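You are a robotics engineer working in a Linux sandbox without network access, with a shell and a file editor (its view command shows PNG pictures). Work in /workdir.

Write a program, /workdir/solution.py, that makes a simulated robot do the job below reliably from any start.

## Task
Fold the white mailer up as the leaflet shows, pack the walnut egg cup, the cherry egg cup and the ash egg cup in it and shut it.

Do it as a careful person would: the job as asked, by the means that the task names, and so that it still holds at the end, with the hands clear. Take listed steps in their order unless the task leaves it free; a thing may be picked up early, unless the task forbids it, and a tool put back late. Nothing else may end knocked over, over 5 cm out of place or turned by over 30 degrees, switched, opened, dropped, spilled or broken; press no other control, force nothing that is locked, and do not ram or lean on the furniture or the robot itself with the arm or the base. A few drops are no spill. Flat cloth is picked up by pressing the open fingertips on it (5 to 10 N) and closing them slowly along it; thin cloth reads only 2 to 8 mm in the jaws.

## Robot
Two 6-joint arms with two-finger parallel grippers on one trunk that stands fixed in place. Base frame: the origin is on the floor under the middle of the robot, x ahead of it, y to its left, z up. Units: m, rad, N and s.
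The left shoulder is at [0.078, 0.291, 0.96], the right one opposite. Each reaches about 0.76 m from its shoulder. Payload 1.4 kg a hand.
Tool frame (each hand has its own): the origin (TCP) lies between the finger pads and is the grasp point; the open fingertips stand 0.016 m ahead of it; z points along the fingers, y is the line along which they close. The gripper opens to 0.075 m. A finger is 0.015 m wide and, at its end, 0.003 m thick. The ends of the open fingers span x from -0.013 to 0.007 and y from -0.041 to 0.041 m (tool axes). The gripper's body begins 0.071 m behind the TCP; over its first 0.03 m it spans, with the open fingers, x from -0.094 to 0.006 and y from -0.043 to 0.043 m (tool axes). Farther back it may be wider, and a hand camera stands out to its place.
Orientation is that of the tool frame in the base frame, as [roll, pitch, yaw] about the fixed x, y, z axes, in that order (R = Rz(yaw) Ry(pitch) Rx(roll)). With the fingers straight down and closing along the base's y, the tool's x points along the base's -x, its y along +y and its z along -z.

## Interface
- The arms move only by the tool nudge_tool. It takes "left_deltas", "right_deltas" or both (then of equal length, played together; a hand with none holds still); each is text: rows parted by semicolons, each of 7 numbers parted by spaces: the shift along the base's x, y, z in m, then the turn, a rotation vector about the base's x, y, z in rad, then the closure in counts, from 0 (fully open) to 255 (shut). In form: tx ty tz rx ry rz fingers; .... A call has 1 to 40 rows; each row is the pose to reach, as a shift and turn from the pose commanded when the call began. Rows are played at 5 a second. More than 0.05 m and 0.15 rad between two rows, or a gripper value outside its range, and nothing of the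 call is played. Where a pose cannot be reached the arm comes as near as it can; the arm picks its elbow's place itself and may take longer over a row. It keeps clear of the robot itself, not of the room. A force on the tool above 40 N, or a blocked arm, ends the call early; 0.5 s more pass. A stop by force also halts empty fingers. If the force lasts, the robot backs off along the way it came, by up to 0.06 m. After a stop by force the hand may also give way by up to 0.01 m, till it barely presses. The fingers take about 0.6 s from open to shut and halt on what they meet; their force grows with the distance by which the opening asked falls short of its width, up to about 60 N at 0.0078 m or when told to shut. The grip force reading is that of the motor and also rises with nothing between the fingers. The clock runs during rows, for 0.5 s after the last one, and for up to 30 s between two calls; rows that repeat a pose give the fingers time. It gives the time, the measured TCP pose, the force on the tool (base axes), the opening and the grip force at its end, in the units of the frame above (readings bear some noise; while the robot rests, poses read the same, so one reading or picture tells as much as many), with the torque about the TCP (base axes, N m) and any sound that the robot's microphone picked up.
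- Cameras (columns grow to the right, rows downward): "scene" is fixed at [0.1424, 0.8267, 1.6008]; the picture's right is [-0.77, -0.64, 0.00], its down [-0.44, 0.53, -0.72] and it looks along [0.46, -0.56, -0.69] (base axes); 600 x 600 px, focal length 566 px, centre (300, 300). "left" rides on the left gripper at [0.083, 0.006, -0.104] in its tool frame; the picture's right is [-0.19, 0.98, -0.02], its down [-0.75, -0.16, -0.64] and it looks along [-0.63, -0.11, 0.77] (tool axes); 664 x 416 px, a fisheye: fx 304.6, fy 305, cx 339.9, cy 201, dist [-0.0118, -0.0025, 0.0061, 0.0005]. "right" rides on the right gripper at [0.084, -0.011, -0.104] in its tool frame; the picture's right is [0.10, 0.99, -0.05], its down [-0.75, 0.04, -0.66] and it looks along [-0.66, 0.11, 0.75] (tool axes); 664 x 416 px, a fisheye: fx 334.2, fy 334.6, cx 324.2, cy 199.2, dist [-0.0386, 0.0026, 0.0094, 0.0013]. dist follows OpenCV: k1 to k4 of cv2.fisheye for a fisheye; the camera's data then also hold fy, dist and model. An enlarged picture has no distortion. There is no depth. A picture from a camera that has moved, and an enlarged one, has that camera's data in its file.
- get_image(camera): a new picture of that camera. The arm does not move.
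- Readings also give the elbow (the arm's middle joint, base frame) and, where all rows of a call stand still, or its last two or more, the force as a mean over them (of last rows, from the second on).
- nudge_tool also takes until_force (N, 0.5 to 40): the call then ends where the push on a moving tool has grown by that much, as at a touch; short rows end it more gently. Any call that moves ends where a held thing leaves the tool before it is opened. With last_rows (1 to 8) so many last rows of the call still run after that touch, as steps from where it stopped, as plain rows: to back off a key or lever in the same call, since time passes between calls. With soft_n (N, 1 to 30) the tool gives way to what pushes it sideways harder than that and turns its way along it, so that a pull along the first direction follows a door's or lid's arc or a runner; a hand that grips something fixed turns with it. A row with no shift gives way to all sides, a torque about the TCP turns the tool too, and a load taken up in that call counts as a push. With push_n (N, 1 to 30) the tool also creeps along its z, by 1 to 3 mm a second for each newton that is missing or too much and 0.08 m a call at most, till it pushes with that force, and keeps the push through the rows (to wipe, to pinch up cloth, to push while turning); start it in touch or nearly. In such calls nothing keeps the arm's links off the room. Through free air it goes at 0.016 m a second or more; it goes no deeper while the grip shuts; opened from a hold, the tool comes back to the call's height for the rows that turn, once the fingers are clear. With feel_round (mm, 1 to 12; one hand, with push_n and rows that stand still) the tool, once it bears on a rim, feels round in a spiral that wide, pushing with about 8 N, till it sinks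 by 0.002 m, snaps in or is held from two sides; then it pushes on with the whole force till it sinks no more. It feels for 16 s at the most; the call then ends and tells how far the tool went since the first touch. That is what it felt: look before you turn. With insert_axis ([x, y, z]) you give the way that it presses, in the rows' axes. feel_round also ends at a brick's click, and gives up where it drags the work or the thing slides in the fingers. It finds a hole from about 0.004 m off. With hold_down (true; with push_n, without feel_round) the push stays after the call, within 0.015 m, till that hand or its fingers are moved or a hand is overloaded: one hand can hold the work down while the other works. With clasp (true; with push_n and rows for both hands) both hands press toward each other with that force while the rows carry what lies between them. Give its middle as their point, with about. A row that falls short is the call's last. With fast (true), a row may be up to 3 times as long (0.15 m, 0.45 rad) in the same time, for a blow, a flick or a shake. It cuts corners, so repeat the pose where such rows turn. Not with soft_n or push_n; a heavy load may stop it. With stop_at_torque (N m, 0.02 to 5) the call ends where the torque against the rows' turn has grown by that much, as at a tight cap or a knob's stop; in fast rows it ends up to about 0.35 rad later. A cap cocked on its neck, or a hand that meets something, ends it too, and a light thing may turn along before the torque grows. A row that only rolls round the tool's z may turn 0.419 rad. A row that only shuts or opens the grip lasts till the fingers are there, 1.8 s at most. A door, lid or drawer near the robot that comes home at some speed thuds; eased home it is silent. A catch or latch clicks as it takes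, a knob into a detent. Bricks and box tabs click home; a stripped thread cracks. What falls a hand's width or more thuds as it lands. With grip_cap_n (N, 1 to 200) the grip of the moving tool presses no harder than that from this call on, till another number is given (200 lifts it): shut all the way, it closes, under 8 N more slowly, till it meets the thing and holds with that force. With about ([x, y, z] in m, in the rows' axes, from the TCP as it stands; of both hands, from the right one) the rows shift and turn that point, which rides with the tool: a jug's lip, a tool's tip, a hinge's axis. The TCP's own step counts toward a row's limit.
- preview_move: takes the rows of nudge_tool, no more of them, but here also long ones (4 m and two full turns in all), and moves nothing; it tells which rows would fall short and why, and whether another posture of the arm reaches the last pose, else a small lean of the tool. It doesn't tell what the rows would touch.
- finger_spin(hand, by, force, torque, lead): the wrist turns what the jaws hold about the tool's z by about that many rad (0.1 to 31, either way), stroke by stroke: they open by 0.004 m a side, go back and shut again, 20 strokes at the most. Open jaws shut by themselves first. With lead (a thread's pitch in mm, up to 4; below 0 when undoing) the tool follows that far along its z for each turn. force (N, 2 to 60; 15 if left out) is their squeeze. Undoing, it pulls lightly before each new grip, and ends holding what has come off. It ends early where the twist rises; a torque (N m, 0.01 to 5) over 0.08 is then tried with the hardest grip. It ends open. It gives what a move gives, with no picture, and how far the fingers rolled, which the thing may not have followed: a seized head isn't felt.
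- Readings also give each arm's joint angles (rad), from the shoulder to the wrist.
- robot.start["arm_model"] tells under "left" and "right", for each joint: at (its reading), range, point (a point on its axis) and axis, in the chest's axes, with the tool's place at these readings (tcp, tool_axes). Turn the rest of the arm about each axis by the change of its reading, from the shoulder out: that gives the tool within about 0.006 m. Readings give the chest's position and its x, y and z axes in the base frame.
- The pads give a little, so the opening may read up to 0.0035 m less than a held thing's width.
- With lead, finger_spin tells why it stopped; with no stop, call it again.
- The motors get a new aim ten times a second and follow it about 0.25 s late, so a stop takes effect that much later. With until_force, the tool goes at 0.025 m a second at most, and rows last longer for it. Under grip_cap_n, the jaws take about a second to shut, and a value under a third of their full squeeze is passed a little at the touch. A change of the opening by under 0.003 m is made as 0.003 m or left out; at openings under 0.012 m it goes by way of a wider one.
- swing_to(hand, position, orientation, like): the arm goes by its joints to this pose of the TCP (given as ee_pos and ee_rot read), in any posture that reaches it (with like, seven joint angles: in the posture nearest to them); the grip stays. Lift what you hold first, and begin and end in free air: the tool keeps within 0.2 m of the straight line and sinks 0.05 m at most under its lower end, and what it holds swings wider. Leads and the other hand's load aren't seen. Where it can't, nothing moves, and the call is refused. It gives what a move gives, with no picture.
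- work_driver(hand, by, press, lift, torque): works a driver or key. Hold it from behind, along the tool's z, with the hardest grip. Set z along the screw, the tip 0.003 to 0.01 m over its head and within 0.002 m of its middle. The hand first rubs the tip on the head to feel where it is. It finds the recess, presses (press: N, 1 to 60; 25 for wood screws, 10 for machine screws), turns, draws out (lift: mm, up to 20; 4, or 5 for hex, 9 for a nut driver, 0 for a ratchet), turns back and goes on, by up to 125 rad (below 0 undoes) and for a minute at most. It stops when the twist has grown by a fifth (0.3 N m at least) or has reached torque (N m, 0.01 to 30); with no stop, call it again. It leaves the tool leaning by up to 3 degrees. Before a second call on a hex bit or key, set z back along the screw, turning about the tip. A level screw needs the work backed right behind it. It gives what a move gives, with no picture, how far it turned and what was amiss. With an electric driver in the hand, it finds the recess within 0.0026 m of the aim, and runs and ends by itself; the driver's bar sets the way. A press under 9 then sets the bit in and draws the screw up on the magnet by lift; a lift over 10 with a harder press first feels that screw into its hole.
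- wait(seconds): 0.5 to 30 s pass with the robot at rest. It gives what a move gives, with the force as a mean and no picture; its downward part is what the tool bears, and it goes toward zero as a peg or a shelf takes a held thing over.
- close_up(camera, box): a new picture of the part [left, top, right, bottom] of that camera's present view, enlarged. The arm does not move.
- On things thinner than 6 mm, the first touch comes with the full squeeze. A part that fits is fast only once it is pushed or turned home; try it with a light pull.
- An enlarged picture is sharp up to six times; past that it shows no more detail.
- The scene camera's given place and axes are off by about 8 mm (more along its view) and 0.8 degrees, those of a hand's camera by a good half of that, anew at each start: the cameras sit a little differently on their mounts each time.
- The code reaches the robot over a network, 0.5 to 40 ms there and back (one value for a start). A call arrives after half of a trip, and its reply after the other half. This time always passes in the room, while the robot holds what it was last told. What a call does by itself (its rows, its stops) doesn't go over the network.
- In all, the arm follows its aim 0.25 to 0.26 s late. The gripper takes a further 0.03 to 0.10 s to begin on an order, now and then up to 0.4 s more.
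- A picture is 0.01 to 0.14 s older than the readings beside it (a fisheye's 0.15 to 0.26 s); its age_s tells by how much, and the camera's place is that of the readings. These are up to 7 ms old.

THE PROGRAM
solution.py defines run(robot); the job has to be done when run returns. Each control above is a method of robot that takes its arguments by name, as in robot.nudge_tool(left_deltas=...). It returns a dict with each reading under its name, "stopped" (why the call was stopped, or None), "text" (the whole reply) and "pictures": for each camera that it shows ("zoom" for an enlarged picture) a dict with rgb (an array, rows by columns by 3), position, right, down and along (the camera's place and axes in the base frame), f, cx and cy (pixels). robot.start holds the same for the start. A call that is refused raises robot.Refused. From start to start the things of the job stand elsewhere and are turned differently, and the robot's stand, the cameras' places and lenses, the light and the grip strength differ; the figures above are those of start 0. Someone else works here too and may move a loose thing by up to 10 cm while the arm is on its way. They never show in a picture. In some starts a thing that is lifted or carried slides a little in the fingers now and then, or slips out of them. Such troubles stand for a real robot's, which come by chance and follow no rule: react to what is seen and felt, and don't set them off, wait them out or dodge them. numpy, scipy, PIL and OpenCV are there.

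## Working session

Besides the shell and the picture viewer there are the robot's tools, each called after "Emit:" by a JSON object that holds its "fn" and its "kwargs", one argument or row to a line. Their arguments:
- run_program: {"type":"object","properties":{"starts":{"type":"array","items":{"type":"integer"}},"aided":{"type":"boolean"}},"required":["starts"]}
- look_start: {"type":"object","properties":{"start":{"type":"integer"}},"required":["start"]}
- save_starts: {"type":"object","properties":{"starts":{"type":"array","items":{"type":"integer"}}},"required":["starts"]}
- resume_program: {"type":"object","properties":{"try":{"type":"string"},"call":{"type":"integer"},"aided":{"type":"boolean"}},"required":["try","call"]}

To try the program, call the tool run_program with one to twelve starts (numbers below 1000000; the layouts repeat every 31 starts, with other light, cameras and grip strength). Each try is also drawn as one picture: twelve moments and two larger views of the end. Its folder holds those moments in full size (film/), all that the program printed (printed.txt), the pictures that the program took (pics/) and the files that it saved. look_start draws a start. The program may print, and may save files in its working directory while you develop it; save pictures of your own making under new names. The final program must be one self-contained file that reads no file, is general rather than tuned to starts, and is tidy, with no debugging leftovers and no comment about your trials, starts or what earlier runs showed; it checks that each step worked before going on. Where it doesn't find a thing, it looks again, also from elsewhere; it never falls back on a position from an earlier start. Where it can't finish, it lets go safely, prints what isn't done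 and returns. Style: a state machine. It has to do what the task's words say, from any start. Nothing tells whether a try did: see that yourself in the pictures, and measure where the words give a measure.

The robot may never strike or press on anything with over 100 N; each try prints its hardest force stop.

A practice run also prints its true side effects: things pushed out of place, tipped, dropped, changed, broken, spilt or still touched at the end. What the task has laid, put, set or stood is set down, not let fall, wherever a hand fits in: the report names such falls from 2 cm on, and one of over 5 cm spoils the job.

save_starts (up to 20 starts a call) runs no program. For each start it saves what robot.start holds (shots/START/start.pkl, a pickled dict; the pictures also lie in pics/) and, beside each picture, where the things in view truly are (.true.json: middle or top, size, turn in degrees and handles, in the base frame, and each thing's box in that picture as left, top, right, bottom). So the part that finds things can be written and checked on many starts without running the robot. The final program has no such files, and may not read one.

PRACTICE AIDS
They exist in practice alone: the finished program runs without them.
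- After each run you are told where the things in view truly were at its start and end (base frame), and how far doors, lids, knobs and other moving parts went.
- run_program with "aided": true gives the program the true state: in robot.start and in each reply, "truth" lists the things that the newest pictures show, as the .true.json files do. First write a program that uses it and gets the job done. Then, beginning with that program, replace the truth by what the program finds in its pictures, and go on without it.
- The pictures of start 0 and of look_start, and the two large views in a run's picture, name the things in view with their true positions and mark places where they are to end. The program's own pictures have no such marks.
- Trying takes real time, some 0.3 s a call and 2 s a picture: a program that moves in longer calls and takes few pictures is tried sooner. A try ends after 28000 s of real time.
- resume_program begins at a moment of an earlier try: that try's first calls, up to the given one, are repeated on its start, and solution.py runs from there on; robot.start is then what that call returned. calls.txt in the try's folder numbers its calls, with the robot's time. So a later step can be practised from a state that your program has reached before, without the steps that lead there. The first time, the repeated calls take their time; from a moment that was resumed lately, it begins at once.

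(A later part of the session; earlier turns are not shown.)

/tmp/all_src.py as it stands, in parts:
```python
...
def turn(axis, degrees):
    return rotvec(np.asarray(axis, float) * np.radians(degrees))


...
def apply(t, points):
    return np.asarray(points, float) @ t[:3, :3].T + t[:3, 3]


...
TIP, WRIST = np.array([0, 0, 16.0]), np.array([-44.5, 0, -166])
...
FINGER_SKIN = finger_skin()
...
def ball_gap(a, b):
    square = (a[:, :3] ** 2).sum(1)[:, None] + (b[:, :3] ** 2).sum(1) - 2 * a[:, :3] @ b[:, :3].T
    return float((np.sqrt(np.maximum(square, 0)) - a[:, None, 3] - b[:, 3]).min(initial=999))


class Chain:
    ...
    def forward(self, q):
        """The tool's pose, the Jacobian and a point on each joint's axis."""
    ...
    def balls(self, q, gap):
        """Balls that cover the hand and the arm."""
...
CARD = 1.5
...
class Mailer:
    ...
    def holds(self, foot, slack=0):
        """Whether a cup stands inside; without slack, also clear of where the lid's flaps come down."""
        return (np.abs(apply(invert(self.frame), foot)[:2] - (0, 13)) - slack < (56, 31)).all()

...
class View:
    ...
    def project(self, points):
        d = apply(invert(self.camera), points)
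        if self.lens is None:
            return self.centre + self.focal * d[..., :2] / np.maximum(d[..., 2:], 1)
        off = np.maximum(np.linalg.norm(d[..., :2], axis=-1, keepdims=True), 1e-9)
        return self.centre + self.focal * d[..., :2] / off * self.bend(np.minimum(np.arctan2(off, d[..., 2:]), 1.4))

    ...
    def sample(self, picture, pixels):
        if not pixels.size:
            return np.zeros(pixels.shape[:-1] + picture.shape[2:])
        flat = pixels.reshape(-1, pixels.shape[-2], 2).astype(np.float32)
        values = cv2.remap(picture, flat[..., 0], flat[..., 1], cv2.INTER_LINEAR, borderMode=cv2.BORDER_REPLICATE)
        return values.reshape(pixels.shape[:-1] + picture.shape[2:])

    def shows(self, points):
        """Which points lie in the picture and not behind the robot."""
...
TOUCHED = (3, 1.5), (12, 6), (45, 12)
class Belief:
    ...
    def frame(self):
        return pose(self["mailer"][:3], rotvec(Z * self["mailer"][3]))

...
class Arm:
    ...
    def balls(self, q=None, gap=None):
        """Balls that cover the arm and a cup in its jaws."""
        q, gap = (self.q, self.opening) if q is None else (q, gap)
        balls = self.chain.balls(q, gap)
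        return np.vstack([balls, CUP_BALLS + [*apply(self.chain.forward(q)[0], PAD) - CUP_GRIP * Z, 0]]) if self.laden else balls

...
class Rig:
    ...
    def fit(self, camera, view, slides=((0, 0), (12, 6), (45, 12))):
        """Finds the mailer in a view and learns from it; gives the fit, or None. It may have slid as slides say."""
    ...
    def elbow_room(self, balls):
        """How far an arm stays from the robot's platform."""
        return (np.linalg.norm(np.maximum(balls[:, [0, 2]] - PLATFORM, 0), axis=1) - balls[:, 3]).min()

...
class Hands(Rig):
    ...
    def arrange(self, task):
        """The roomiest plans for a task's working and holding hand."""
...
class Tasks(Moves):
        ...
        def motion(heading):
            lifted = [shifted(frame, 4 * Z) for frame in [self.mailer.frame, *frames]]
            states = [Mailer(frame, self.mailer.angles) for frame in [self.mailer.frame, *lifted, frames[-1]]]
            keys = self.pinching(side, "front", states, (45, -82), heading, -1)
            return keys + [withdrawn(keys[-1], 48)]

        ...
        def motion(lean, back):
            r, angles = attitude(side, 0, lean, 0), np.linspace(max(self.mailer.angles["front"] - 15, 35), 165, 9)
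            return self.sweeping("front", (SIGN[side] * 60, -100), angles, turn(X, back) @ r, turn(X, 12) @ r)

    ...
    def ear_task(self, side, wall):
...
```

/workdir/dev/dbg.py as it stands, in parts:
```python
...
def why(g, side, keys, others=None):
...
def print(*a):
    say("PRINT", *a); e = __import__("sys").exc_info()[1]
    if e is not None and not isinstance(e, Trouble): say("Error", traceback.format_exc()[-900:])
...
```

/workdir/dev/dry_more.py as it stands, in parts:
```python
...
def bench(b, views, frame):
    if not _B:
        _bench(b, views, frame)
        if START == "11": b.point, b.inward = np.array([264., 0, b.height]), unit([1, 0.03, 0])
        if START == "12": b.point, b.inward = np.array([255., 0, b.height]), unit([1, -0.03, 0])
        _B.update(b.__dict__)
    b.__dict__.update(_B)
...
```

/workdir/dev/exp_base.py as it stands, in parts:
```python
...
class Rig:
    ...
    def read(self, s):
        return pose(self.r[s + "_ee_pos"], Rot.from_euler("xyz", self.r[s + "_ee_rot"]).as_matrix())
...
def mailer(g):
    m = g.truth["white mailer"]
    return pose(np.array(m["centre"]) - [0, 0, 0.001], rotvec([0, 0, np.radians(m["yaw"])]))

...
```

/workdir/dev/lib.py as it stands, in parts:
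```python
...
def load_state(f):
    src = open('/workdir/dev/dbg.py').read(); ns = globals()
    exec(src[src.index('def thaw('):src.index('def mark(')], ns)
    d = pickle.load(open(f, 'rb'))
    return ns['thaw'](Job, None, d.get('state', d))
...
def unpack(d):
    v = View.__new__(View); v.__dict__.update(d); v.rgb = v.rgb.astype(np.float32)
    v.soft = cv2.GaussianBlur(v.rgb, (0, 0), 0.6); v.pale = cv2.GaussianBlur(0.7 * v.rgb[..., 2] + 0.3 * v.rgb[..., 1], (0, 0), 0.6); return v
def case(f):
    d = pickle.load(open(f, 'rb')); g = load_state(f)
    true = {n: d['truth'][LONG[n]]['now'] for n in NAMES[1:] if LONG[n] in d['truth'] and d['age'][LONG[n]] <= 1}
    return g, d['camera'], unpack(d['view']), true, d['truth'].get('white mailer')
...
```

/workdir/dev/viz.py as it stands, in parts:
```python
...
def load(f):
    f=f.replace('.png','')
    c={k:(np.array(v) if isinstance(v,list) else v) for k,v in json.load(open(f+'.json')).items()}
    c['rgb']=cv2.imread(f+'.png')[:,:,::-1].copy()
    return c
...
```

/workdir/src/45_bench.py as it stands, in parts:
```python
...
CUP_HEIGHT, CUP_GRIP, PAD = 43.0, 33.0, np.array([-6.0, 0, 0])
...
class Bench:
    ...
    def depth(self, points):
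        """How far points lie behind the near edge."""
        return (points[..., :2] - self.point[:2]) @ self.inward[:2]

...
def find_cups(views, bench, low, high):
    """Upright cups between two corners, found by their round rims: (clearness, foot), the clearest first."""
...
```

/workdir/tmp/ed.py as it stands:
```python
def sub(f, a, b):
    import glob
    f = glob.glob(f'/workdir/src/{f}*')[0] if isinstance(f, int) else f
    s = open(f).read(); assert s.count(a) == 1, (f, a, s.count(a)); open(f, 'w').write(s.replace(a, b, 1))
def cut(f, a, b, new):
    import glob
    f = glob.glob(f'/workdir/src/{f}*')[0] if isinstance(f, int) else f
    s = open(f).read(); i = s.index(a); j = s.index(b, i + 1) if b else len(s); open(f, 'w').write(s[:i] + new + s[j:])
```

```bash
cd /workdir && cat src/65_moves.py
```

```text
class Moves(Hands):
    """The motions that fold the mailer, each as a list of keys."""

    def pressing(self, side, spot, toward, lean, camera):
        """The shut fingertips press on a spot of the flat card."""
        r = attitude(side, toward, lean, camera)
        corner = TIP + X * 6 * np.clip(-8 * r[2, 0], -1, 1)
        tool = self.mailer.frame @ tip_at([SIGN[side] * spot[0], spot[1], CARD], r, corner)
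        ways = [Way(shifted(tool, Z * 70), pace=25), Way(shifted(tool, Z * 10), pace=15), Way(tool, pace=5),
                Way(tool, force=-18 * Z)]
        return [Key(way, self.mailer, ()) for way in ways]

    def dragging(self, side, frames, spot, lean):
        """The shut fingertips press on the flat card and slide it through the frames; they creep ahead on it."""
        points = np.array([apply(frame, [*spot, CARD]) for frame in frames])
        home = (self.arms[side].chain.points[0] - points[0]) * [1, 1, 0]
        r = leaning(home if lean > 35 else -SIGN[side] * Y, lean, home)
        tool = tip_at(points[0], r, TIP + X * 6 * np.clip(-8 * r[2, 0], -1, 1))
        ways = [Way(shifted(tool, Z * 60), pace=25), Way(shifted(tool, Z * 8), pace=15), Way(tool, pace=4), Way(tool, 0, -6.5 * Z)]
        for step in np.diff(points, axis=0):
            ways.append(Way(shifted(ways[-1].pose, 1.15 * step), 0, 3.6 * step / max(np.linalg.norm(step), 4) - 6.5 * Z))
        return [Key(way, self.mailer, ()) for way in ways]

    def pinching(self, side, name, states, spot, heading, flip):
        """The jaws pass round a panel, shut and lead it through the states; the grip is given as for the right side."""
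        s = SIGN[side]
        along = turn(Z, 90 + s * (heading - 90)) @ X
        middle = 2 * CARD if name.endswith("outer") else CARD / 2
        grip = tip_at([s * spot[0], spot[1], middle], axes(along, s * flip * np.cross(Z, along)))
        tools = [state.placement(name) @ grip for state in states]
        tools[0] = about(apply(tools[0], TIP), rotvec(np.cross(tools[0][:3, 1], tools[1][:3, 1]))) @ tools[0]
        ways = [Way(tools[0] @ pose(-45 * Z), 36, pace=15), Way(tools[0], 36), Way(tools[0], 14)] + [Way(t) for t in tools]
        touching = moving(name) + [PANELS[name].parent] + [other for other in NAMES if other.endswith("ear")]
        return [Key(way, state, touching) for way, state in zip(ways, states[:1] * 3 + states)]

    def clamping(self, side, name, angles, spot, heading, flip, down):
        """The jaws pinch an upright panel, set some creases by it and bear down."""
        keys = self.pinching(side, name, [self.mailer, self.mailer.folded(angles)], spot, heading, flip)
        return keys + [keys[-1]._replace(way=keys[-1].way._replace(force=-down * Z))]

    def forking(self, x, toward, tilt, lean, goal):
        """One open finger reaches under the overhanging front wall and folds it up."""
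        r = turn(X, lean) @ leaning(toward * X, tilt, toward * X)
        corner = TIP + [6 * np.sign(tilt), -OPEN / 2 * np.sign(r[1, 1]), 0]
        frame, panel, down = self.mailer.frame, PANELS["front"], turn(X, lean) @ -Z

        def key(angle, push=0.0, lift=1.2, off=(0, 0, 0), pace=5):
            out, depth = turn(panel.axis, angle) @ panel.out, np.interp(angle, [0, 45], [OPEN * down[1], 9])
            point = panel.at + x * X + WALL * out + depth * (down if angle < 90 - lean else -out) + off
            force = lift * np.cross(panel.axis, out) - push * out
            return Key(Way(frame @ tip_at(point, r, corner), OPEN, frame[:3, :3] @ force, pace),
                       self.mailer.folded({"front": angle}), moving("front"))

        return [key(0, 0, 0, [0, -10, 40], 15), key(0, 0, -2.5, [0, -10, 0]), key(0, 5, -2.5), key(15, 4.5), key(30, 3.5),
                key(45, 2.5), key(65, 1), key(90), key(goal), key(70, 0, 0, [0, -3, 3]), key(70, 0, 0, [0, -6, 50], 12)]

    def sweeping(self, crease, spot, angles, first, last):
        """The shut fingers push a panel round its crease, while the hand turns from one attitude to another."""
        keys = []
        for share, angle in zip(np.linspace(0, 1, len(angles)), angles):
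            state = self.mailer.folded({crease: angle})
            r = self.mailer.frame[:3, :3] @ rotvec(share * logrot(last @ first.T)) @ first
            tool = backed(state, crease, spot, r)
            sunk = self.mailer.frame[2, 3] + CARD - apply(tool, FINGER_SKIN)[:, 2].min()
            keys.append(Key(Way(shifted(tool, max(sunk, 0) * Z), pace=6), state, [crease]))
        return [Key(Way(keys[0].way.pose @ pose(-65 * Z), pace=15), self.mailer, ())] + keys

    def swinging(self, side, spot, heading, first, middle, last):
        """The jaws pinch a wing of the rolled blank and swing the back wall over by it."""
        name, now = side + " wing", self.mailer.angles["back"]
        states = [self.mailer.rolled(side, 12).folded({name: first}) if now < 20 else self.mailer] * 2
        for back, lid in ((20, 0), (55, -12), (85, -22), (110, -32), (130, -42), (150, -52), (82, -15)):
            wing = np.interp(back, [20, 60, 105], [max(12, first), middle, last])
            states.append(self.mailer.folded({"back": back, "lid": lid, name: wing}) if now < back else self.mailer)
        keys = self.pinching(side, name, states, spot, heading, 1)
        for k, key in enumerate(keys[6:-1], 6):
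            force = key.mailer.placement("back")[:3, 2] * key.mailer.angles["back"] / 50
            keys[k] = key._replace(way=key.way._replace(force=force))
        return [withdrawn(keys[0], 25)._replace(mailer=self.mailer)] + keys + [withdrawn(keys[-1], 48)]

    def sprung(self, side):
        """Whether a side flap has been rolled in before."""
        return self.mailer.angles[side + " top"] + self.mailer.angles[side + " inner"] > 50

    def wiping(self, side, tilt):
        """The fingers scoop up a side flap; one keeps the outer wall upright while the other rolls the inner wall in."""
        s, keys = SIGN[side], []
        names = [f"{side} {part}" for part in ("outer", "top", "inner", "front ear", "back ear")]
        flat = [(235, 80, 55, 0, 0, 0, 0, 0), (222, 30, 55, 0, 0, 0, 0, 0), (183, 32, 55, 0, 0, 0, 20, 0),
                (174, 42, 55, 0, 0, 0, 28, 0), (158, 60, 45, 10, 0, 0, 45, 0), (128, 90, 30, 48, 0, 0, 68, 4),
                (88, 96, 30, 48, 0.5, 0, 85, 10), (60, 83, 30, 52, 1, 1, 90, 25), (48, 57, 30, 54, 0, 1.5, 90, 45),
                (59, 29, 15, 38, 0, 1.5, 90, 67), (68, 18, 0, 28, 0, 2, 90, 80), (70, 6, 0, 26, 0, 2, 90, 82)]
        sprung = [(125, 125, 50, 75, 0, 0, 45, 45), (95, 88, 50, 75, 0, 0, 45, 45), (68, 88, 48, 75, 0.5, 0, 50, 50),
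                  (31, 84, 35, 75, 1.5, 0, 88, 55), (46, 52, 15, 48, 1.5, 0, 90, 58), (53, 32, 0, 40, 1.5, 0.3, 90, 67),
                  (65, 18, 0, 28, 1, 1, 90, 80), (70, 6, 0, 26, 0, 2, 90, 82)]
        for x, z, lean, gap, inward, down, outer, inner in sprung if self.sprung(side) else flat:
            r = turn(Y, s * lean) @ attitude(side, 90, tilt, 90)
            tool = self.mailer.frame @ tip_at([s * x, -5, z], r, TIP + [6, -gap / 2 * np.sign(r[0, 1]) * s, 0])
            way = Way(tool, gap, self.mailer.frame[:3, :3] @ [-s * inward, 0, -down], 5)
            keys.append(Key(way, self.mailer.folded(dict(zip(names, (outer, inner, inner)))), names))
        return keys

    def straddling(self, side, tilt):
        """The jaws come down over a doubled wall."""
        key = self.wiping(side, tilt)[-1]
        return [withdrawn(key, 85), key._replace(way=Way(shifted(key.way.pose, 20 * Z), key.way.gap)), key]

    def seating(self, side, lean, tilt, y=0):
        """The flank of the shut fingers presses on the inner edge of a doubled wall's top."""
        r = turn(Y, SIGN[side] * lean) @ attitude(side, 90, tilt, 90)
        tool = self.mailer.frame @ tip_at([SIGN[side] * 85.5, y, 56.5], r, np.array([-4, -5 * np.sign(r[2, 1]), -1]))
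        ways = [Way(shifted(tool, 45 * Z)), Way(shifted(tool, 6 * Z))] + [Way(tool, force=-force * Z, pace=3) for force in (4, 9)]
        return [Key(way, self.mailer, [*side_wall(side), side + " front ear", side + " back ear"]) for way in ways]

    def twisting(self, side, name, path, spot, heading):
        """The jaws pinch a flap of the lid and lead it along a path of lid and flap angles."""
        states = [self.mailer.folded({"lid": lid, name: max(flap, min(self.mailer.angles[name], 60))}) for lid, flap in path]
        keys = self.pinching(side, name, [self.mailer] + states, spot, heading, 1)
        return keys + [withdrawn(keys[-1], 48)]

    def squeezing(self, side, goal, heading, lean, flip):
        """The jaws squeeze a wing toward the lid."""
        name, s = side + " wing", SIGN[side]
        along, now = turn(Z, 90 + s * (heading - 90)) @ X, self.mailer.angles[name]
        r = self.mailer.placement("lid")[:3, :3] @ turn(Y, s * lean) @ axes(along, s * flip * np.cross(Z, along))
        steps = [(now - 20, 22), (now, 18), (max(now, 90), 14), (125, 8), (goal, 0), (120, 8), (90, 20)]
        keys = [caged(self.mailer.folded({name: angle}), name, (s * 116, 185), r, slack) for angle, slack in steps]
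        return [withdrawn(keys[0], 30)] + keys + [withdrawn(keys[-1], 50)]

    def astride(self, side, tilt, name, table):
        """The jaws astride the tuck flap's crease, one fingertip on a spot of the lid or the flap. Each row has the lid's
        and the flap's angle, the hand's lean, that spot, the gap, and the force toward the lid's hinge and downward."""
        keys = []
        for lid, tuck, lean, spot, gap, inward, down in table:
            state, r = self.mailer.folded({"lid": lid, "tuck": tuck}), turn(X, lean) @ attitude(side, 0, tilt, 0)
            finger = np.sign(r[1, 1]) * (1 if name == "lid" else -1)
            tool = backed(state, name, (0, spot), state.frame[:3, :3] @ r, finger) @ pose(-finger * gap / 2 * Y)
            keys.append(Key(Way(tool, gap, -inward * state.placement("lid")[:3, 1] - down * Z, 4), state, NAMES))
        return keys

    def catching(self, side, tilt, back):
        """A fingertip, leaning forward so that it bites, folds the tuck flap in; the other one swings behind the lid."""
        lid, tuck = self.mailer.angles["lid"], self.mailer.angles["tuck"]
        keys = self.astride(side, tilt, "tuck", [
            (lid, tuck - 15, lid + 39, 264, 47, 0, 0), (lid, tuck, lid + 39, 264, 47, 0, 0),
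            (lid + 3, 80, lid + 39, 264, 47, 1.5, 0), (lid + 7, 100, lid + 39, 263, 47, 1.5, 0),
            (-20, 101, back, 261, 47, 1.3, 0), (-16, 108, back, 258, 40, 1.3, 0), (-8, 116, -30, 257, 36, 1.5, 0),
            (5, 118, -25, 256, 36, 2, 0)])
        return [withdrawn(keys[0], 30)] + keys

    def shutting(self, side, tilt):
        """The jaws lead the caught flap in behind the front wall and open; the rear finger pushes the lid home."""
        return self.astride(side, tilt, "lid", [
            (22, 118, -8, 197, 36, 2, 0), (38, 118, 8, 197, 36, 2, 0), (50, 118, 20, 197, 36, 1, 0),
            (64, 118, 34, 197, 36, 0, 0), (77, 118, 47, 197, 36, 0, 0), (77, 110, 35, 197, 39, 0, 0.5),
            (77, 100, 22, 197, 43, 0, 1), (77, 100, 12, 197, 48, 0, 1), (79, 100, 12, 197, 61, 0, 1),
            (90, 90, 12, 197, 61, 0, 1), (90, 90, 12, 197, 61, 0, 6)])

    def releasing(self, side, tilt):
        """The jaws lead the lid back to where it rests and open."""
        return self.astride(side, tilt, "lid", [(22, 118, 0, 197, 45, 0, 0), (10, 80, 15, 197, OPEN, 0, 0)])

    def gripping(self, foot, roll, lean, gap):
        """The open jaws come down round a cup."""
        toward = turn(Z, roll) @ X
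        tool = tip_at(foot + CUP_GRIP * Z, leaning(toward, lean, toward), PAD)
        return [Key(Way(shifted(tool, up * Z), gap, pace=pace), self.mailer, ()) for up, pace in ((70, 15), (30, 10), (0, 6))]
```

```bash
cd /workdir && cat dev/lib.py | head -60; ls runs/099_start69/state_1[4-8]*; cat src/20_chain.py
```

```text
"""offline access to the modules in src/"""
import sys, json, pickle, glob, os, re
open('/tmp/all_src.py', 'w').write("".join(open(_f).read() for _f in sorted(glob.glob('/workdir/src/*.py'))))
exec(compile(open('/tmp/all_src.py').read(), '/tmp/all_src.py', 'exec'))
np.set_printoptions(precision=2, suppress=True, linewidth=200)
def picture(f):
    f = f.replace('.png', '')
    c = json.load(open(f + '.json'))
    c['rgb'] = cv2.imread(f + '.png')[:, :, ::-1].copy()
    return c
def reading(r, s): return pose(np.array(r[s + '_ee_pos']) * 1000, Rotation.from_euler('xyz', r[s + '_ee_rot']).as_matrix())
def draw(view, mailer, scale=1, reach=3):
    im = cv2.resize(view.rgb[:, :, ::-1].astype(np.uint8), None, fx=scale, fy=scale, interpolation=cv2.INTER_CUBIC)
    o = Outline(view, mailer)
    if len(o.index):
        d, w = o.measure(reach)
        for p, dd, ww in zip(o.pixel, d, w):
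            cv2.circle(im, tuple(np.round(((p + .5) * scale - .5) * 8).astype(int)), 8, (0, 200, 0) if ww > .5 and abs(dd) < 1.5 else (0, 0, 255), -1, cv2.LINE_AA, 3)
    return im
def grid(ims, cols, out='/workdir/tmp/m.png'):
    h = max(i.shape[0] for i in ims); w = max(i.shape[1] for i in ims)
    rows = -(-len(ims) // cols)
    m = np.zeros((rows * h, cols * w, 3), np.uint8)
    for k, i in enumerate(ims):
        m[k // cols * h:k // cols * h + i.shape[0], k % cols * w:k % cols * w + i.shape[1]] = i
    cv2.imwrite(out, m)
def load_state(f):
    src = open('/workdir/dev/dbg.py').read(); ns = globals()
    exec(src[src.index('def thaw('):src.index('def mark(')], ns)
    d = pickle.load(open(f, 'rb'))
    return ns['thaw'](Job, None, d.get('state', d))
LONG = {"front": "front wall", "back": "back wall", "lid": "lid", "tuck": "tuck flap"}
for _s in SIDES: LONG.update({_s + " front ear": _s + " front ear", _s + " back ear": _s + " back ear", _s + " outer": _s + " outer wall", _s + " top": _s + " wall top", _s + " inner": _s + " inner wall", _s + " wing": _s + " lid wing"})
def short(n): return n if " " not in n else "".join(w[0] for w in n.split())
def unpack(d):
    v = View.__new__(View); v.__dict__.update(d); v.rgb = v.rgb.astype(np.float32)
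    v.soft = cv2.GaussianBlur(v.rgb, (0, 0), 0.6); v.pale = cv2.GaussianBlur(0.7 * v.rgb[..., 2] + 0.3 * v.rgb[..., 1], (0, 0), 0.6); return v
def case(f):
    d = pickle.load(open(f, 'rb')); g = load_state(f)
    true = {n: d['truth'][LONG[n]]['now'] for n in NAMES[1:] if LONG[n] in d['truth'] and d['age'][LONG[n]] <= 1}
    return g, d['camera'], unpack(d['view']), true, d['truth'].get('white mailer')
def label(im, t): cv2.putText(im, t, (4, 14), 0, 0.5, (0, 255, 255), 1, cv2.LINE_AA); return im
_src = open('/workdir/dev/dbg.py').read(); exec(_src[_src.index('def why('):_src.index('def snap(')]); exec(_src[_src.index('def fr(f)'):_src.index('def _spy(cls')])
def last_state(d): return load_state(max(glob.glob(d + '/state_*.pkl'), key=os.path.getmtime))
runs/099_start69/state_146.pkl
runs/099_start69/state_180.pkl
# ---------------------------------------------------------------- the arms' build

TIP, WRIST = np.array([0, 0, 16.0]), np.array([-44.5, 0, -166])
OPEN = 75.0
FINGER = 10.5
PLATFORM = 172, 900
SHOULDERS = np.array([[85, s * 291, z, 55] for s in (-1, 1) for z in (920, 980)])


def finger_skin():
    """Points on the outside of the shut fingers (tool frame)."""
    z = np.arange(-70, 16.1, 2)
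    slant = np.interp(z, [-53, -47, -40, -30, 16], [-94, -70, -55, -45, -6])
    half = np.interp(z, [-57, -35, -12, 16], [26, 17, 7, 1.8])
    return np.vstack([np.column_stack([6 + k * (slant - 6), s * half, z]) for k in (0, 0.33, 0.67, 1) for s in (-1, 1)])


FINGER_SKIN = finger_skin()


def hand_balls(gap):
    """Balls (x, y, z, radius; tool frame) that cover a hand whose jaws stand gap apart."""
    balls = [(-44.5, 0, z, 32) for z in (-110, -135, -160, -185)]
    balls += [(x, y, -83, 14) for x in (-84, -57, -30, -4) for y in (-32, 0, 32)]
    balls += [(-84, 0, -102, 16), (85, 0, -120, 20)] + [(x, 0, -122, 11) for x in (0, 20, 40, 60)]
    for x, z, r in ((4, 14, 2), (-5, 14, 2), (4, 8, 2), (-10, 8, 2), (3, 2, 3), (-14, 2, 3), (3, -4, 3), (-19, -4, 3),
                    (2, -12, 4), (-11, -12, 4), (-24, -12, 4), (0, -24, 6.5), (-16, -24, 6.5), (-31, -24, 6.5),
                    (-3, -40, 10), (-22, -40, 10), (-42, -40, 10),
                    (-6, -60, 13), (-32, -60, 13), (-58, -58, 13), (-82, -63, 13)):
        balls += [(x, s * (gap / 2 + r - 0.5), z, r) for s in (-1, 1)]
    return np.array(balls, float)


def ball_gap(a, b):
    square = (a[:, :3] ** 2).sum(1)[:, None] + (b[:, :3] ** 2).sum(1) - 2 * a[:, :3] @ b[:, :3].T
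    return float((np.sqrt(np.maximum(square, 0)) - a[:, None, 3] - b[:, 3]).min(initial=999))


class Chain:
    """One arm's kinematics in the base frame."""
    JOINTS = [0, 1, 3, 4, 5, 6]

    def __init__(self, start, side):
        model = start["arm_model"][side]
        chest = pose(np.array(start["chest position"]) * 1000, np.array(start["chest axes"]).T)
        self.at = np.array(model["at"])[self.JOINTS]
        self.limits = np.array(model["range"])[self.JOINTS]
        self.points = apply(chest, np.array(model["point"])[self.JOINTS] * 1000)
        self.axes = unit(np.array(model["axis"])[self.JOINTS] @ chest[:3, :3].T)
        tool = Rotation.from_matrix(chest[:3, :3] @ np.array(model["tool_axes"]).T).as_matrix()
        self.tool = pose(apply(chest, np.array(model["tcp"]) * 1000), tool)

    def adjusted(self, errors):
        """This chain with its errors: rows of lasting and passing joint offsets, then a twist for each link."""
        chain = copy.deepcopy(self)
        chain.at = self.at - errors[0] - errors[1]
        bent = np.eye(4)
        for i in range(6):
            bent = bent @ twist(self.points[i], errors[2 + i])
            chain.points[i], chain.axes[i] = apply(bent, self.points[i]), bent[:3, :3] @ self.axes[i]
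        chain.tool = bent @ twist(self.tool[:3, 3], errors[8]) @ self.tool
        return chain

    def sensitivity(self, q):
        """How each of those errors moves the tool."""
        tool, jacobian, points = self.forward(q)
        blocks, r = [jacobian, jacobian], np.eye(3)
        for i in range(6):
            blocks.append(lever(r, points[i], tool[:3, 3]))
            r = r @ rotvec(self.axes[i] * (q[i] - self.at[i]))
        return np.hstack(blocks + [lever(r, tool[:3, 3], tool[:3, 3])])

    def forward(self, q):
        """The tool's pose, the Jacobian and a point on each joint's axis."""
        r, p = np.eye(3), np.zeros(3)
        points, lines = np.empty((6, 3)), np.empty((6, 3))
        for i in range(6):
            points[i], lines[i] = r @ self.points[i] + p, r @ self.axes[i]
            r = r @ rotvec(self.axes[i] * (q[i] - self.at[i]))
            p = points[i] - r @ self.points[i]
        tool = pose(p, r) @ self.tool
        arm = tool[:3, 3] - points
        swing = lines[:, [1, 2, 0]] * arm[:, [2, 0, 1]] - lines[:, [2, 0, 1]] * arm[:, [1, 2, 0]]
        return tool, np.vstack([swing.T, lines.T]), points

    def guess(self, goal):
        """Rough joint angles for a tool pose, in closed form."""
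        wrist, fingers = apply(goal, WRIST) - self.points[0], goal[:3, 2]
        radial = unit(wrist * [1, 1, 0])
        across = np.cross(Z, radial)
        link = unit(fingers - (fingers @ across) * across)
        shoulder = self.points[1] - self.points[0]
        reach = wrist - 74 * link - np.hypot(*shoulder[:2]) * radial - shoulder[2] * Z
        upper, lower, far = *np.linalg.norm(np.diff(self.points[1:4], axis=0), axis=1), np.linalg.norm(reach)
        lift = np.arctan2(reach @ radial, reach[2]) - np.arccos(min((upper ** 2 + far ** 2 - lower ** 2) / (2 * upper * far), 1))
        elbow = 0.24 + np.arccos(np.clip((far ** 2 - upper ** 2 - lower ** 2) / (2 * upper * lower), -1, 1))
        pitch = np.arctan2(link @ radial, link[2]) % (2 * np.pi) - lift - elbow
        under, sign = np.cross(across, link), np.sign(self.axes[0, 2])
        return np.array([sign * np.arctan2(radial[1], radial[0]), lift, elbow, pitch, np.arccos(sign * fingers @ across),
                         -sign * np.arctan2(goal[:3, 1] @ under, goal[:3, 0] @ under)])

    def inverse(self, goal, q, margin=0.0):
        """Joint angles near q for a tool pose, and by how much they miss it."""
        weight = np.array([1, 1, 1, 200, 200, 200])
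        for _ in range(30):
            tool, jacobian, _ = self.forward(q)
            error = difference(goal, tool) * weight
            if error @ error < 0.003:
                break
            jacobian = jacobian * weight[:, None]
            step = np.linalg.solve(jacobian.T @ jacobian + 50 * np.eye(6), jacobian.T @ error)
            step *= min(1, 0.4 / np.abs(step).max())
            before, q = q, np.clip(q + step, self.limits[:, 0] + margin, self.limits[:, 1] - margin)
            if np.abs(q - before).max() < 1e-5:
                break
        return q, float(np.sqrt(error @ error))

    def balls(self, q, gap):
        """Balls that cover the hand and the arm."""
        tool, jacobian, p = self.forward(q)
        hand = hand_balls(gap)
        hand[:, :3] = apply(tool, hand[:, :3])
        wrist = apply(tool, WRIST)
        out = unit(p[4] - wrist)
        bend = p[2] + 60 * rotvec(-1.33 * jacobian[3:, 2]) @ unit(p[3] - p[2])
        rest = [[*(p[1] + s * (p[2] - p[1])), 42] for s in np.linspace(0.2, 1, 6)]
        rest += [[*(bend + s * (p[3] - bend)), 37] for s in np.linspace(0, 0.86, 7)]
        rest += [[*p[3], 43], [*(wrist + 66 * out), 41], [*((wrist + p[3]) / 2 + 45 * out), 36]]
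        return np.vstack([hand, rest])
```

```bash
cd /workdir && cat > tmp/f69.py <<'EOF'
exec(open('/workdir/dev/lib.py').read())
g, cam, view, true, box = case('runs/099_start69/v168l.pkl')
g.fit(cam, view, TOUCHED)
print(g.holding, g.mailer.angles, g.doubt['left front ear'])
side='left'; arm=g.arms[side]
task=g.ear_task(side,'front')
work=g.arrange(task).work
print(work.option, work.margin)
keys=task.motion(*work.option)
print(why(g, side, keys, g.arms['right'].balls()))
rows=arm.rows([k.way for k in keys])
for i,(q,gap,push) in enumerate(rows[:30]):
    tool,J,p=arm.chain.forward(q)
    A=np.linalg.inv(J.T)[:3]*(arm.FRICTION*arm.STIFFNESS)
    b=arm.chain.balls(q,0); bn=arm.nominal.balls(q,0)
    body=b[b[:,3]>9]
    print(i+1, apply(tool,TIP).round(0), q.round(2), 'amp',np.linalg.norm(A,axis=0).sum().round(1), 'plat', round(g.elbow_room(b)), round(g.elbow_room(bn)), 'tab', round((body[:,2]-body[:,3]).min()-g.mailer.frame[2,3]), 'arm', round(ball_gap(b,g.arms['right'].balls())))
print(arm.chain.limits.T)
EOF
OMP_NUM_THREADS=1 python3 tmp/f69.py
```

```text
{'right': (('front', {'front': 76}, (45, -92), 110, -1, 4), 36, 48)} {'front': np.float64(75.15672269477264), 'back': np.float64(72.52840257773309), 'lid': np.float64(-19.303308755958746), 'tuck': np.float64(-0.2654473104063396), 'left front ear': np.float64(-38.41976357189687), 'left back ear': np.float64(0.49916351923962604), 'left outer': np.float64(0.3634879902584531), 'left top': np.float64(1.0524690035859228), 'left inner': np.float64(1.0652503823349821), 'left wing': np.float64(1.4903249844189332), 'right front ear': np.float64(-36.95981995891807), 'right back ear': np.float64(-1.18521697652524), 'right outer': np.float64(0.19903447703549945), 'right top': np.float64(0.5063612662404604), 'right inner': np.float64(0.5086475897579891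), 'right wing': np.float64(-7.285179052132088)} 1.0919134885721802
((20, 30, 10), (20, 32, 80)) 17.374958088762416
plat 25, arm 23, card 23, card 33, card 41, card 36, card 31, card 17
1 [261. 163. 818.] [ 0.52 -0.25  2.72  0.18  1.28 -0.78] amp 5.6 plat 19 22 tab 107 arm 56
2 [259. 159. 811.] [ 0.47 -0.17  2.69  0.2   1.18 -0.81] amp 5.4 plat 25 27 tab 100 arm 55
3 [260. 156. 806.] [ 0.48 -0.14  2.69  0.16  1.18 -0.8 ] amp 5.4 plat 26 28 tab 95 arm 50
4 [261. 154. 800.] [ 0.49 -0.11  2.7   0.12  1.19 -0.79] amp 5.4 plat 27 29 tab 90 arm 46
5 [262. 151. 795.] [ 0.5  -0.08  2.7   0.09  1.19 -0.79] amp 5.4 plat 28 30 tab 85 arm 43
6 [263. 148. 790.] [ 0.51 -0.05  2.7   0.05  1.19 -0.78] amp 5.4 plat 29 31 tab 80 arm 39
7 [264. 145. 785.] [ 0.52 -0.01  2.7   0.01  1.2  -0.77] amp 5.4 plat 30 32 tab 74 arm 36
8 [265. 143. 780.] [ 0.53  0.02  2.7  -0.02  1.2  -0.76] amp 5.4 plat 31 33 tab 69 arm 34
9 [266. 140. 775.] [ 0.54  0.05  2.7  -0.06  1.2  -0.75] amp 5.4 plat 32 34 tab 64 arm 32
10 [267. 137. 770.] [ 0.54  0.08  2.7  -0.09  1.21 -0.74] amp 5.4 plat 33 35 tab 59 arm 29
11 [268. 134. 765.] [ 0.55  0.12  2.7  -0.12  1.21 -0.73] amp 5.4 plat 34 36 tab 54 arm 26
12 [269. 131. 760.] [ 0.56  0.15  2.7  -0.16  1.22 -0.73] amp 5.3 plat 35 37 tab 49 arm 24
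13 [270. 129. 754.] [ 0.57  0.18  2.69 -0.19  1.22 -0.72] amp 5.3 plat 36 37 tab 44 arm 23
14 [273. 133. 755.] [ 0.54  0.18  2.69 -0.18  1.21 -0.72] amp 5.3 plat 39 40 tab 44 arm 26
15 [275. 138. 755.] [ 0.51  0.18  2.69 -0.17  1.19 -0.71] amp 5.3 plat 41 43 tab 44 arm 29
16 [277. 143. 755.] [ 0.49  0.18  2.68 -0.16  1.18 -0.71] amp 5.3 plat 43 43 tab 44 arm 33
17 [279. 148. 755.] [ 0.46  0.19  2.68 -0.14  1.17 -0.71] amp 5.3 plat 42 43 tab 45 arm 38
18 [281. 152. 755.] [ 0.43  0.19  2.67 -0.13  1.16 -0.71] amp 5.2 plat 42 43 tab 45 arm 43
19 [283. 157. 755.] [ 0.4   0.19  2.67 -0.12  1.15 -0.71] amp 5.2 plat 42 43 tab 45 arm 48
20 [286. 162. 755.] [ 0.37  0.2   2.66 -0.11  1.14 -0.7 ] amp 5.2 plat 42 43 tab 45 arm 52
21 [289. 165. 756.] [ 0.35  0.2   2.64 -0.09  1.13 -0.69] amp 5.1 plat 43 43 tab 46 arm 55
22 [293. 168. 757.] [ 0.33  0.21  2.62 -0.07  1.12 -0.67] amp 5.1 plat 43 44 tab 46 arm 59
23 [297. 171. 758.] [ 0.3   0.22  2.6  -0.05  1.11 -0.66] amp 5.0 plat 44 44 tab 47 arm 63
24 [300. 174. 759.] [ 0.28  0.23  2.59 -0.03  1.1  -0.64] amp 4.9 plat 44 45 tab 48 arm 66
25 [304. 177. 760.] [ 0.26  0.24  2.57 -0.01  1.09 -0.62] amp 4.9 plat 45 46 tab 49 arm 70
26 [310. 176. 761.] [ 0.25  0.25  2.54  0.01  1.09 -0.59] amp 4.8 plat 48 49 tab 50 arm 71
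27 [315. 175. 763.] [ 0.24  0.26  2.51  0.03  1.09 -0.57] amp 4.7 plat 51 52 tab 51 arm 72
28 [321. 174. 764.] [ 0.23  0.28  2.48  0.04  1.08 -0.54] amp 4.7 plat 55 56 tab 52 arm 74
29 [326. 173. 766.] [ 0.23  0.29  2.45  0.06  1.08 -0.51] amp 4.6 plat 58 59 tab 54 arm 77
30 [332. 172. 767.] [ 0.22  0.31  2.42  0.08  1.08 -0.49] amp 4.5 plat 61 62 tab 55 arm 80
[[-2.58 -1.54  0.03 -1.54  0.03 -2.06]
 [ 3.02  2.06  3.05  1.54  3.11  2.06]]
```

```bash
cd /workdir && python3 - <<'EOF'
exec(open('tmp/ed.py').read())
sub(65, '''            sunk = self.mailer.frame[2, 3] + CARD - apply(tool, FINGER_SKIN)[:, 2].min()
''', '''            over_edge = np.interp(self.bench.depth(apply(tool, TIP)), [15, 35], [8, 0])
            sunk = self.mailer.frame[2, 3] + CARD + over_edge - apply(tool, FINGER_SKIN)[:, 2].min()
''')
EOF
for d in runs/0[7-9]*_start*; do [ -f $d/out.txt ] && awk -v d=$d '/=== MARK/{s=$3} /!!/{ if (s=="pack"||s=="clear_cups"|| $0 ~ /thud/) print d, s, $0}' $d/out.txt; done | cut -c1-200 | head -30; echo; grep -a -h "PRINT" runs/0[89]*_start*/out.txt | sort | uniq -c | sort -rn | head -30
```

```text
runs/093_start51 clear_cups    !! 57 right hand out of reach, approached as far as the arm can: row 34 (row 34: the arm can't take that pose from this posture; short by 0.012 m and 0.017 rad)

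     36 PRINT The mailer is folded, packed and shut.
     10 PRINT clear_cups: an egg cup is out of reach
      9 PRINT pack: not all egg cups were found
      9 PRINT pack: an egg cup isn't where it should be
      5 PRINT fold_walls: the mailer doesn't look as it should
      3 PRINT clear_cups: an egg cup isn't where it should be
      2 PRINT survey: the right hand finds no place to look from
      2 PRINT survey: no free way for the left arm
      2 PRINT shut: there is no place for the next fold
      2 PRINT pack: there is no place for the next fold
      2 PRINT pack: an egg cup is out of reach
      2 PRINT fold_tuck: no card is in the left jaws
      2 PRINT fold_front: the right hand was stopped
      2 PRINT fold_back: no card is in the right jaws
      2 PRINT clear_cups: no egg cup is in the jaws
      1 PRINT shut: the lid doesn't follow the jaws
      1 PRINT pack: no hand can look at an egg cup
      1 PRINT pack: no egg cup is in the jaws
      1 PRINT fold_wings: the right arm can't reach
      1 PRINT fold_tuck: the mailer has moved
      1 PRINT fold_tuck: no hand can carry the mailer
      1 PRINT fold_ears: the left hand was stopped
      1 PRINT Not done: survey, clear cups, fold front, fold back, fold ears, fold walls, fold wings, fold tuck, pack, shut, check lid, leave
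      1 PRINT Not done: pack, shut, check lid, leave
      1 PRINT Not done: fold walls, fold wings, fold tuck, pack, shut, check lid, leave
      1 PRINT Not done: clear cups, fold front, fold back, fold ears, fold walls, fold wings, fold tuck, pack, shut, check lid, leave
```

```bash
cd /workdir; cat > tmp/shade.py <<'EOF'
exec(open('/workdir/dev/lib.py').read())
for d in sorted(glob.glob('runs/099_start*')+glob.glob('runs/093_start*')):
    out={}
    for f in sorted(glob.glob(d+'/c[0-9]*.pkl')):
        D=pickle.load(open(f,'rb')); v=unpack(D['view']); g=load_state(f)
        low,high=D['box']
        if (high-low)[0]>200: continue
        for s,foot in find_cups([v],g.bench,low,high):
            if s<0.57 or g.mailer.holds(foot,10): continue
            n,t=min(((n,t) for n,t in D['truth'].items() if n.endswith('cup')),key=lambda e:np.linalg.norm(np.array(e[1]['centre'])[:2]*1000-foot[:2]))
            ring=np.array([turn(Z,a)@X for a in range(0,360,15)])
            pts=[foot+CUP_HEIGHT*Z+12*ring, foot+70*ring]
            a,b=[np.median(v.sample(v.pale,v.project(p))[v.shows(p)]) for p in pts]
            out.setdefault(n[:3],[]).append(round(float(a/b),2))
    print(d[-8:], [(k,out.get(k)) for k in ('wal','che','ash')])
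EOF
OMP_NUM_THREADS=1 python3 tmp/shade.py 2>&1 | tail -26
```

```text
start104 [('wal', [0.22, 0.17, 0.17]), ('che', [0.27, 0.28, 0.3, 0.26]), ('ash', [0.63, 0.71, 0.74])]
start136 [('wal', None), ('che', None), ('ash', None)]
_start32 [('wal', [0.33, 0.23, 0.28]), ('che', [0.24, 0.41, 0.42]), ('ash', [0.62, 0.66, 0.77])]
_start34 [('wal', [0.24, 0.18]), ('che', [0.37, 0.26]), ('ash', [0.6, 0.57])]
_start47 [('wal', [0.3, 0.14, 0.15]), ('che', [0.27, 0.24, 0.24]), ('ash', [0.58, 0.44, 0.57])]
_start48 [('wal', [0.26, 0.23, 0.29]), ('che', [0.3, 0.31, 0.28]), ('ash', [0.62, 0.63, 0.59])]
_start49 [('wal', [0.22, 0.34, 0.22]), ('che', [0.32, 0.38, 0.34]), ('ash', [0.55, 0.61, 0.68])]
_start50 [('wal', [0.24, 0.23, 0.27]), ('che', [0.39, 0.33, 0.38]), ('ash', [0.74, 0.69, 0.68])]
_start51 [('wal', None), ('che', None), ('ash', None)]
_start52 [('wal', [0.15, 0.14, 0.19]), ('che', [0.34, 0.29, 0.33]), ('ash', [0.63, 0.53, 0.56])]
_start53 [('wal', [0.34, 0.28, 0.19]), ('che', [0.42, 0.41, 0.41]), ('ash', [0.93, 0.69, 0.92])]
_start54 [('wal', [0.25, 0.22, 0.25]), ('che', [0.39, 0.27, 0.3]), ('ash', [0.73, 0.59, 0.68])]
start136 [('wal', [0.15, 0.22, 0.18]), ('che', [0.27, 0.23, 0.21]), ('ash', [0.59, 0.63, 0.65])]
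_start34 [('wal', [0.22, 0.19, 0.22]), ('che', [0.34, 0.27, 0.26]), ('ash', [0.59, 0.56, 0.59])]
_start37 [('wal', [0.4, 0.3, 0.32]), ('che', [0.51, 0.55, 0.63]), ('ash', [0.91, 0.94, 1.04, 1.0])]
_start39 [('wal', [0.26, 0.24, 0.26]), ('che', [0.34, 0.34, 0.36]), ('ash', [0.63, 0.68, 0.62])]
_start40 [('wal', [0.31, 0.32, 0.3]), ('che', [0.4, 0.39, 0.48]), ('ash', [0.84, 0.68, 0.87])]
_start44 [('wal', [0.21, 0.2, 0.2]), ('che', [0.27, 0.22, 0.29]), ('ash', [0.59, 0.5, 0.54])]
_start51 [('wal', [0.26]), ('che', [0.36, 0.33, 0.33]), ('ash', [0.72, 0.74, 0.7])]
_start67 [('wal', [0.21, 0.18, 0.17]), ('che', [0.27, 0.29, 0.32]), ('ash', [0.71, 0.54, 0.58])]
_start69 [('wal', [0.19, 0.19, 0.27]), ('che', [0.3, 0.21, 0.26]), ('ash', [0.58, 0.54, 0.58])]
_start72 [('wal', [0.21, 0.19, 0.2]), ('che', [0.29, 0.29, 0.35]), ('ash', [0.61, 0.52, 0.51])]
_start77 [('wal', [0.21, 0.2, 0.22]), ('che', [0.29, 0.23, 0.26]), ('ash', [0.59, 0.58, 0.68])]
_start79 [('wal', [0.25, 0.2, 0.18]), ('che', [0.25, 0.27, 0.22]), ('ash', [0.51, 0.51, 0.54])]
```

```bash
cd /workdir && cat > tmp/shade.py <<'EOF'
exec(open('/workdir/dev/lib.py').read())
rows=[]
for d in sorted(glob.glob('runs/099_start*')+glob.glob('runs/093_start*')+glob.glob('runs/082_start*')):
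    for f in sorted(glob.glob(d+'/c[0-9]*.pkl')):
        D=pickle.load(open(f,'rb')); v=unpack(D['view']); g=load_state(f)
        low,high=D['box']
        if (high-low)[0]>200: continue
        for s,foot in find_cups([v],g.bench,low,high):
            if s<0.57 or g.mailer.holds(foot,10): continue
            n,t=min(((n,t) for n,t in D['truth'].items() if n.endswith('cup')),key=lambda e:np.linalg.norm(np.array(e[1]['centre'])[:2]*1000-foot[:2]))
            ring=np.array([turn(Z,a)@X for a in range(0,360,15)])
            S={r:v.sample(v.soft,v.project(p))[v.shows(p)] for r,p in [(r,foot+CUP_HEIGHT*Z+r*ring) for r in (5,10,14,17)]+[(70,foot+70*ring)]}
            rows.append((d,n[:3],S))
pickle.dump(rows,open('tmp/shade.pkl','wb'))
EOF
OMP_NUM_THREADS=1 python3 tmp/shade.py; cat > tmp/shade2.py <<'EOF'
import pickle,numpy as np,itertools
rows=pickle.load(open('tmp/shade.pkl','rb'))
def ev(name,f):
    R={}
    for d,n,S in rows: R.setdefault(d,{}).setdefault(n,[]).append(f(S))
    out=[]
    for a,b in (('wal','che'),('che','ash')):
        m=np.array([y-x for r in R.values() for x in r.get(a,[]) for y in r.get(b,[])])
        out.append(f"{(m>0).mean():.3f} d'={m.mean()/m.std():.1f}")
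    print(name,out)
for rs in ((5,10,14),(14,),(17,)):
  for pc in (50,85):
    c=lambda S:np.percentile(np.vstack([S[r] for r in rs]),pc,axis=0)/np.median(S[70],0)
    ev(f'R {rs} {pc}',lambda S:np.log(c(S)[0]))
    ev(f'2R-B {rs} {pc}',lambda S:np.log(c(S))@[2,0,-1])
EOF
python3 tmp/shade2.py
```

```text
R (5, 10, 14) 50 ["0.993 d'=3.0", "0.922 d'=1.5"]
2R-B (5, 10, 14) 50 ["1.000 d'=4.8", "0.094 d'=-1.4"]
R (5, 10, 14) 85 ["0.993 d'=2.8", "0.919 d'=1.4"]
2R-B (5, 10, 14) 85 ["0.990 d'=4.3", "0.140 d'=-1.0"]
R (14,) 50 ["1.000 d'=3.5", "0.941 d'=1.6"]
2R-B (14,) 50 ["0.993 d'=4.3", "0.072 d'=-1.5"]
R (14,) 85 ["0.987 d'=3.1", "0.941 d'=1.6"]
2R-B (14,) 85 ["0.990 d'=3.6", "0.130 d'=-1.2"]
R (17,) 50 ["0.997 d'=2.7", "0.938 d'=1.4"]
2R-B (17,) 50 ["0.997 d'=3.7", "0.085 d'=-1.3"]
R (17,) 85 ["0.977 d'=2.3", "0.906 d'=1.2"]
2R-B (17,) 85 ["0.990 d'=3.3", "0.101 d'=-1.3"]
```

```bash
cd /workdir && cat >> tmp/shade2.py <<'EOF'
print()
for rs in ((5,10,14),(14,),(10,)):
  c=lambda S:np.median(np.vstack([S[r] for r in rs]),axis=0)/np.median(S[70],0)
  for w in ([1,1,0],[2,1,0],[3,0,1],[1,1,1]): ev(f'{rs} {w}',lambda S:np.log(c(S))@w)
EOF
python3 tmp/shade2.py | tail -12; sed -n 1,60p src/40_view.py
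```

```text
(5, 10, 14) [1, 1, 0] ["0.987 d'=2.3", "0.997 d'=2.5"]
(5, 10, 14) [2, 1, 0] ["0.993 d'=2.5", "0.993 d'=2.2"]
(5, 10, 14) [3, 0, 1] ["0.984 d'=2.3", "0.993 d'=2.2"]
(5, 10, 14) [1, 1, 1] ["0.961 d'=1.7", "1.000 d'=3.0"]
(14,) [1, 1, 0] ["0.997 d'=2.9", "1.000 d'=2.8"]
(14,) [2, 1, 0] ["1.000 d'=3.1", "0.987 d'=2.4"]
(14,) [3, 0, 1] ["0.997 d'=2.8", "0.980 d'=2.5"]
(14,) [1, 1, 1] ["0.980 d'=2.1", "1.000 d'=3.3"]
(10,) [1, 1, 0] ["0.990 d'=2.4", "0.997 d'=2.5"]
(10,) [2, 1, 0] ["0.997 d'=2.6", "0.984 d'=2.2"]
(10,) [3, 0, 1] ["0.984 d'=2.4", "0.990 d'=2.2"]
(10,) [1, 1, 1] ["0.967 d'=1.8", "1.000 d'=3.0"]
# ---------------------------------------------------------------- pictures

LOCKED = 0.1


class View:
    """A picture with its camera (axes: right, down, along) and the balls that may hide things from it."""

    def __init__(self, picture):
        self.rgb = np.asarray(picture["rgb"], np.float32)
        self.soft = cv2.GaussianBlur(self.rgb, (0, 0), 0.6)
        self.pale = self.soft @ np.float32([0, 0.3, 0.7])
        turned = Rotation.from_matrix(np.column_stack([picture[k] for k in ("right", "down", "along")])).as_matrix()
        self.given = pose(np.array(picture["position"]) * 1000, turned)
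        self.camera = self.given
        self.focal = np.array([picture["f"], picture.get("fy") or picture["f"]])
        self.centre = np.array([picture["cx"], picture["cy"]]) - 0.5
        self.lens = picture["dist"] if picture.get("model") == "fisheye" else None
        self.balls = np.zeros((0, 4))

    def put(self, camera, balls):
        self.camera = camera
        balls = np.vstack([balls, SHOULDERS])
        self.balls = balls[np.linalg.norm(balls[:, :3] - camera[:3, 3], axis=1) > 60] + [0, 0, 0, 5]

    def bend(self, angle):
        return angle * (1 + sum(k * angle ** (2 * i + 2) for i, k in enumerate(self.lens)))

    def project(self, points):
        d = apply(invert(self.camera), points)
        if self.lens is None:
            return self.centre + self.focal * d[..., :2] / np.maximum(d[..., 2:], 1)
        off = np.maximum(np.linalg.norm(d[..., :2], axis=-1, keepdims=True), 1e-9)
        return self.centre + self.focal * d[..., :2] / off * self.bend(np.minimum(np.arctan2(off, d[..., 2:]), 1.4))

    def rays(self, pixels):
        d = (np.asarray(pixels, float) - self.centre) / self.focal
        off = np.maximum(np.linalg.norm(d, axis=-1, keepdims=True), 1e-9)
        angle = np.arctan(off)
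        if self.lens is not None:
            angle = off
            for _ in range(6):
                angle = angle + 0.8 * (off - self.bend(np.minimum(angle, 1.4)))
        return np.concatenate([d / off * np.sin(angle), np.cos(angle)], -1) @ self.camera[:3, :3].T

    def sample(self, picture, pixels):
        if not pixels.size:
            return np.zeros(pixels.shape[:-1] + picture.shape[2:])
        flat = pixels.reshape(-1, pixels.shape[-2], 2).astype(np.float32)
        values = cv2.remap(picture, flat[..., 0], flat[..., 1], cv2.INTER_LINEAR, borderMode=cv2.BORDER_REPLICATE)
        return values.reshape(pixels.shape[:-1] + picture.shape[2:])

    def shows(self, points):
        """Which points lie in the picture and not behind the robot."""
        pixels = self.project(points)
        inside = ((pixels > 3) & (pixels < np.array(self.rgb.shape[1::-1]) - 4)).all(-1)
        if self.lens is not None:
            inside &= np.linalg.norm(pixels - self.centre, axis=-1) < 0.47 * self.rgb.shape[1]
        sight, balls = points - self.camera[:3, 3], self.balls[:, :3] - self.camera[:3, 3]
        if self.camera[2, 3] > PLATFORM[1]:
```

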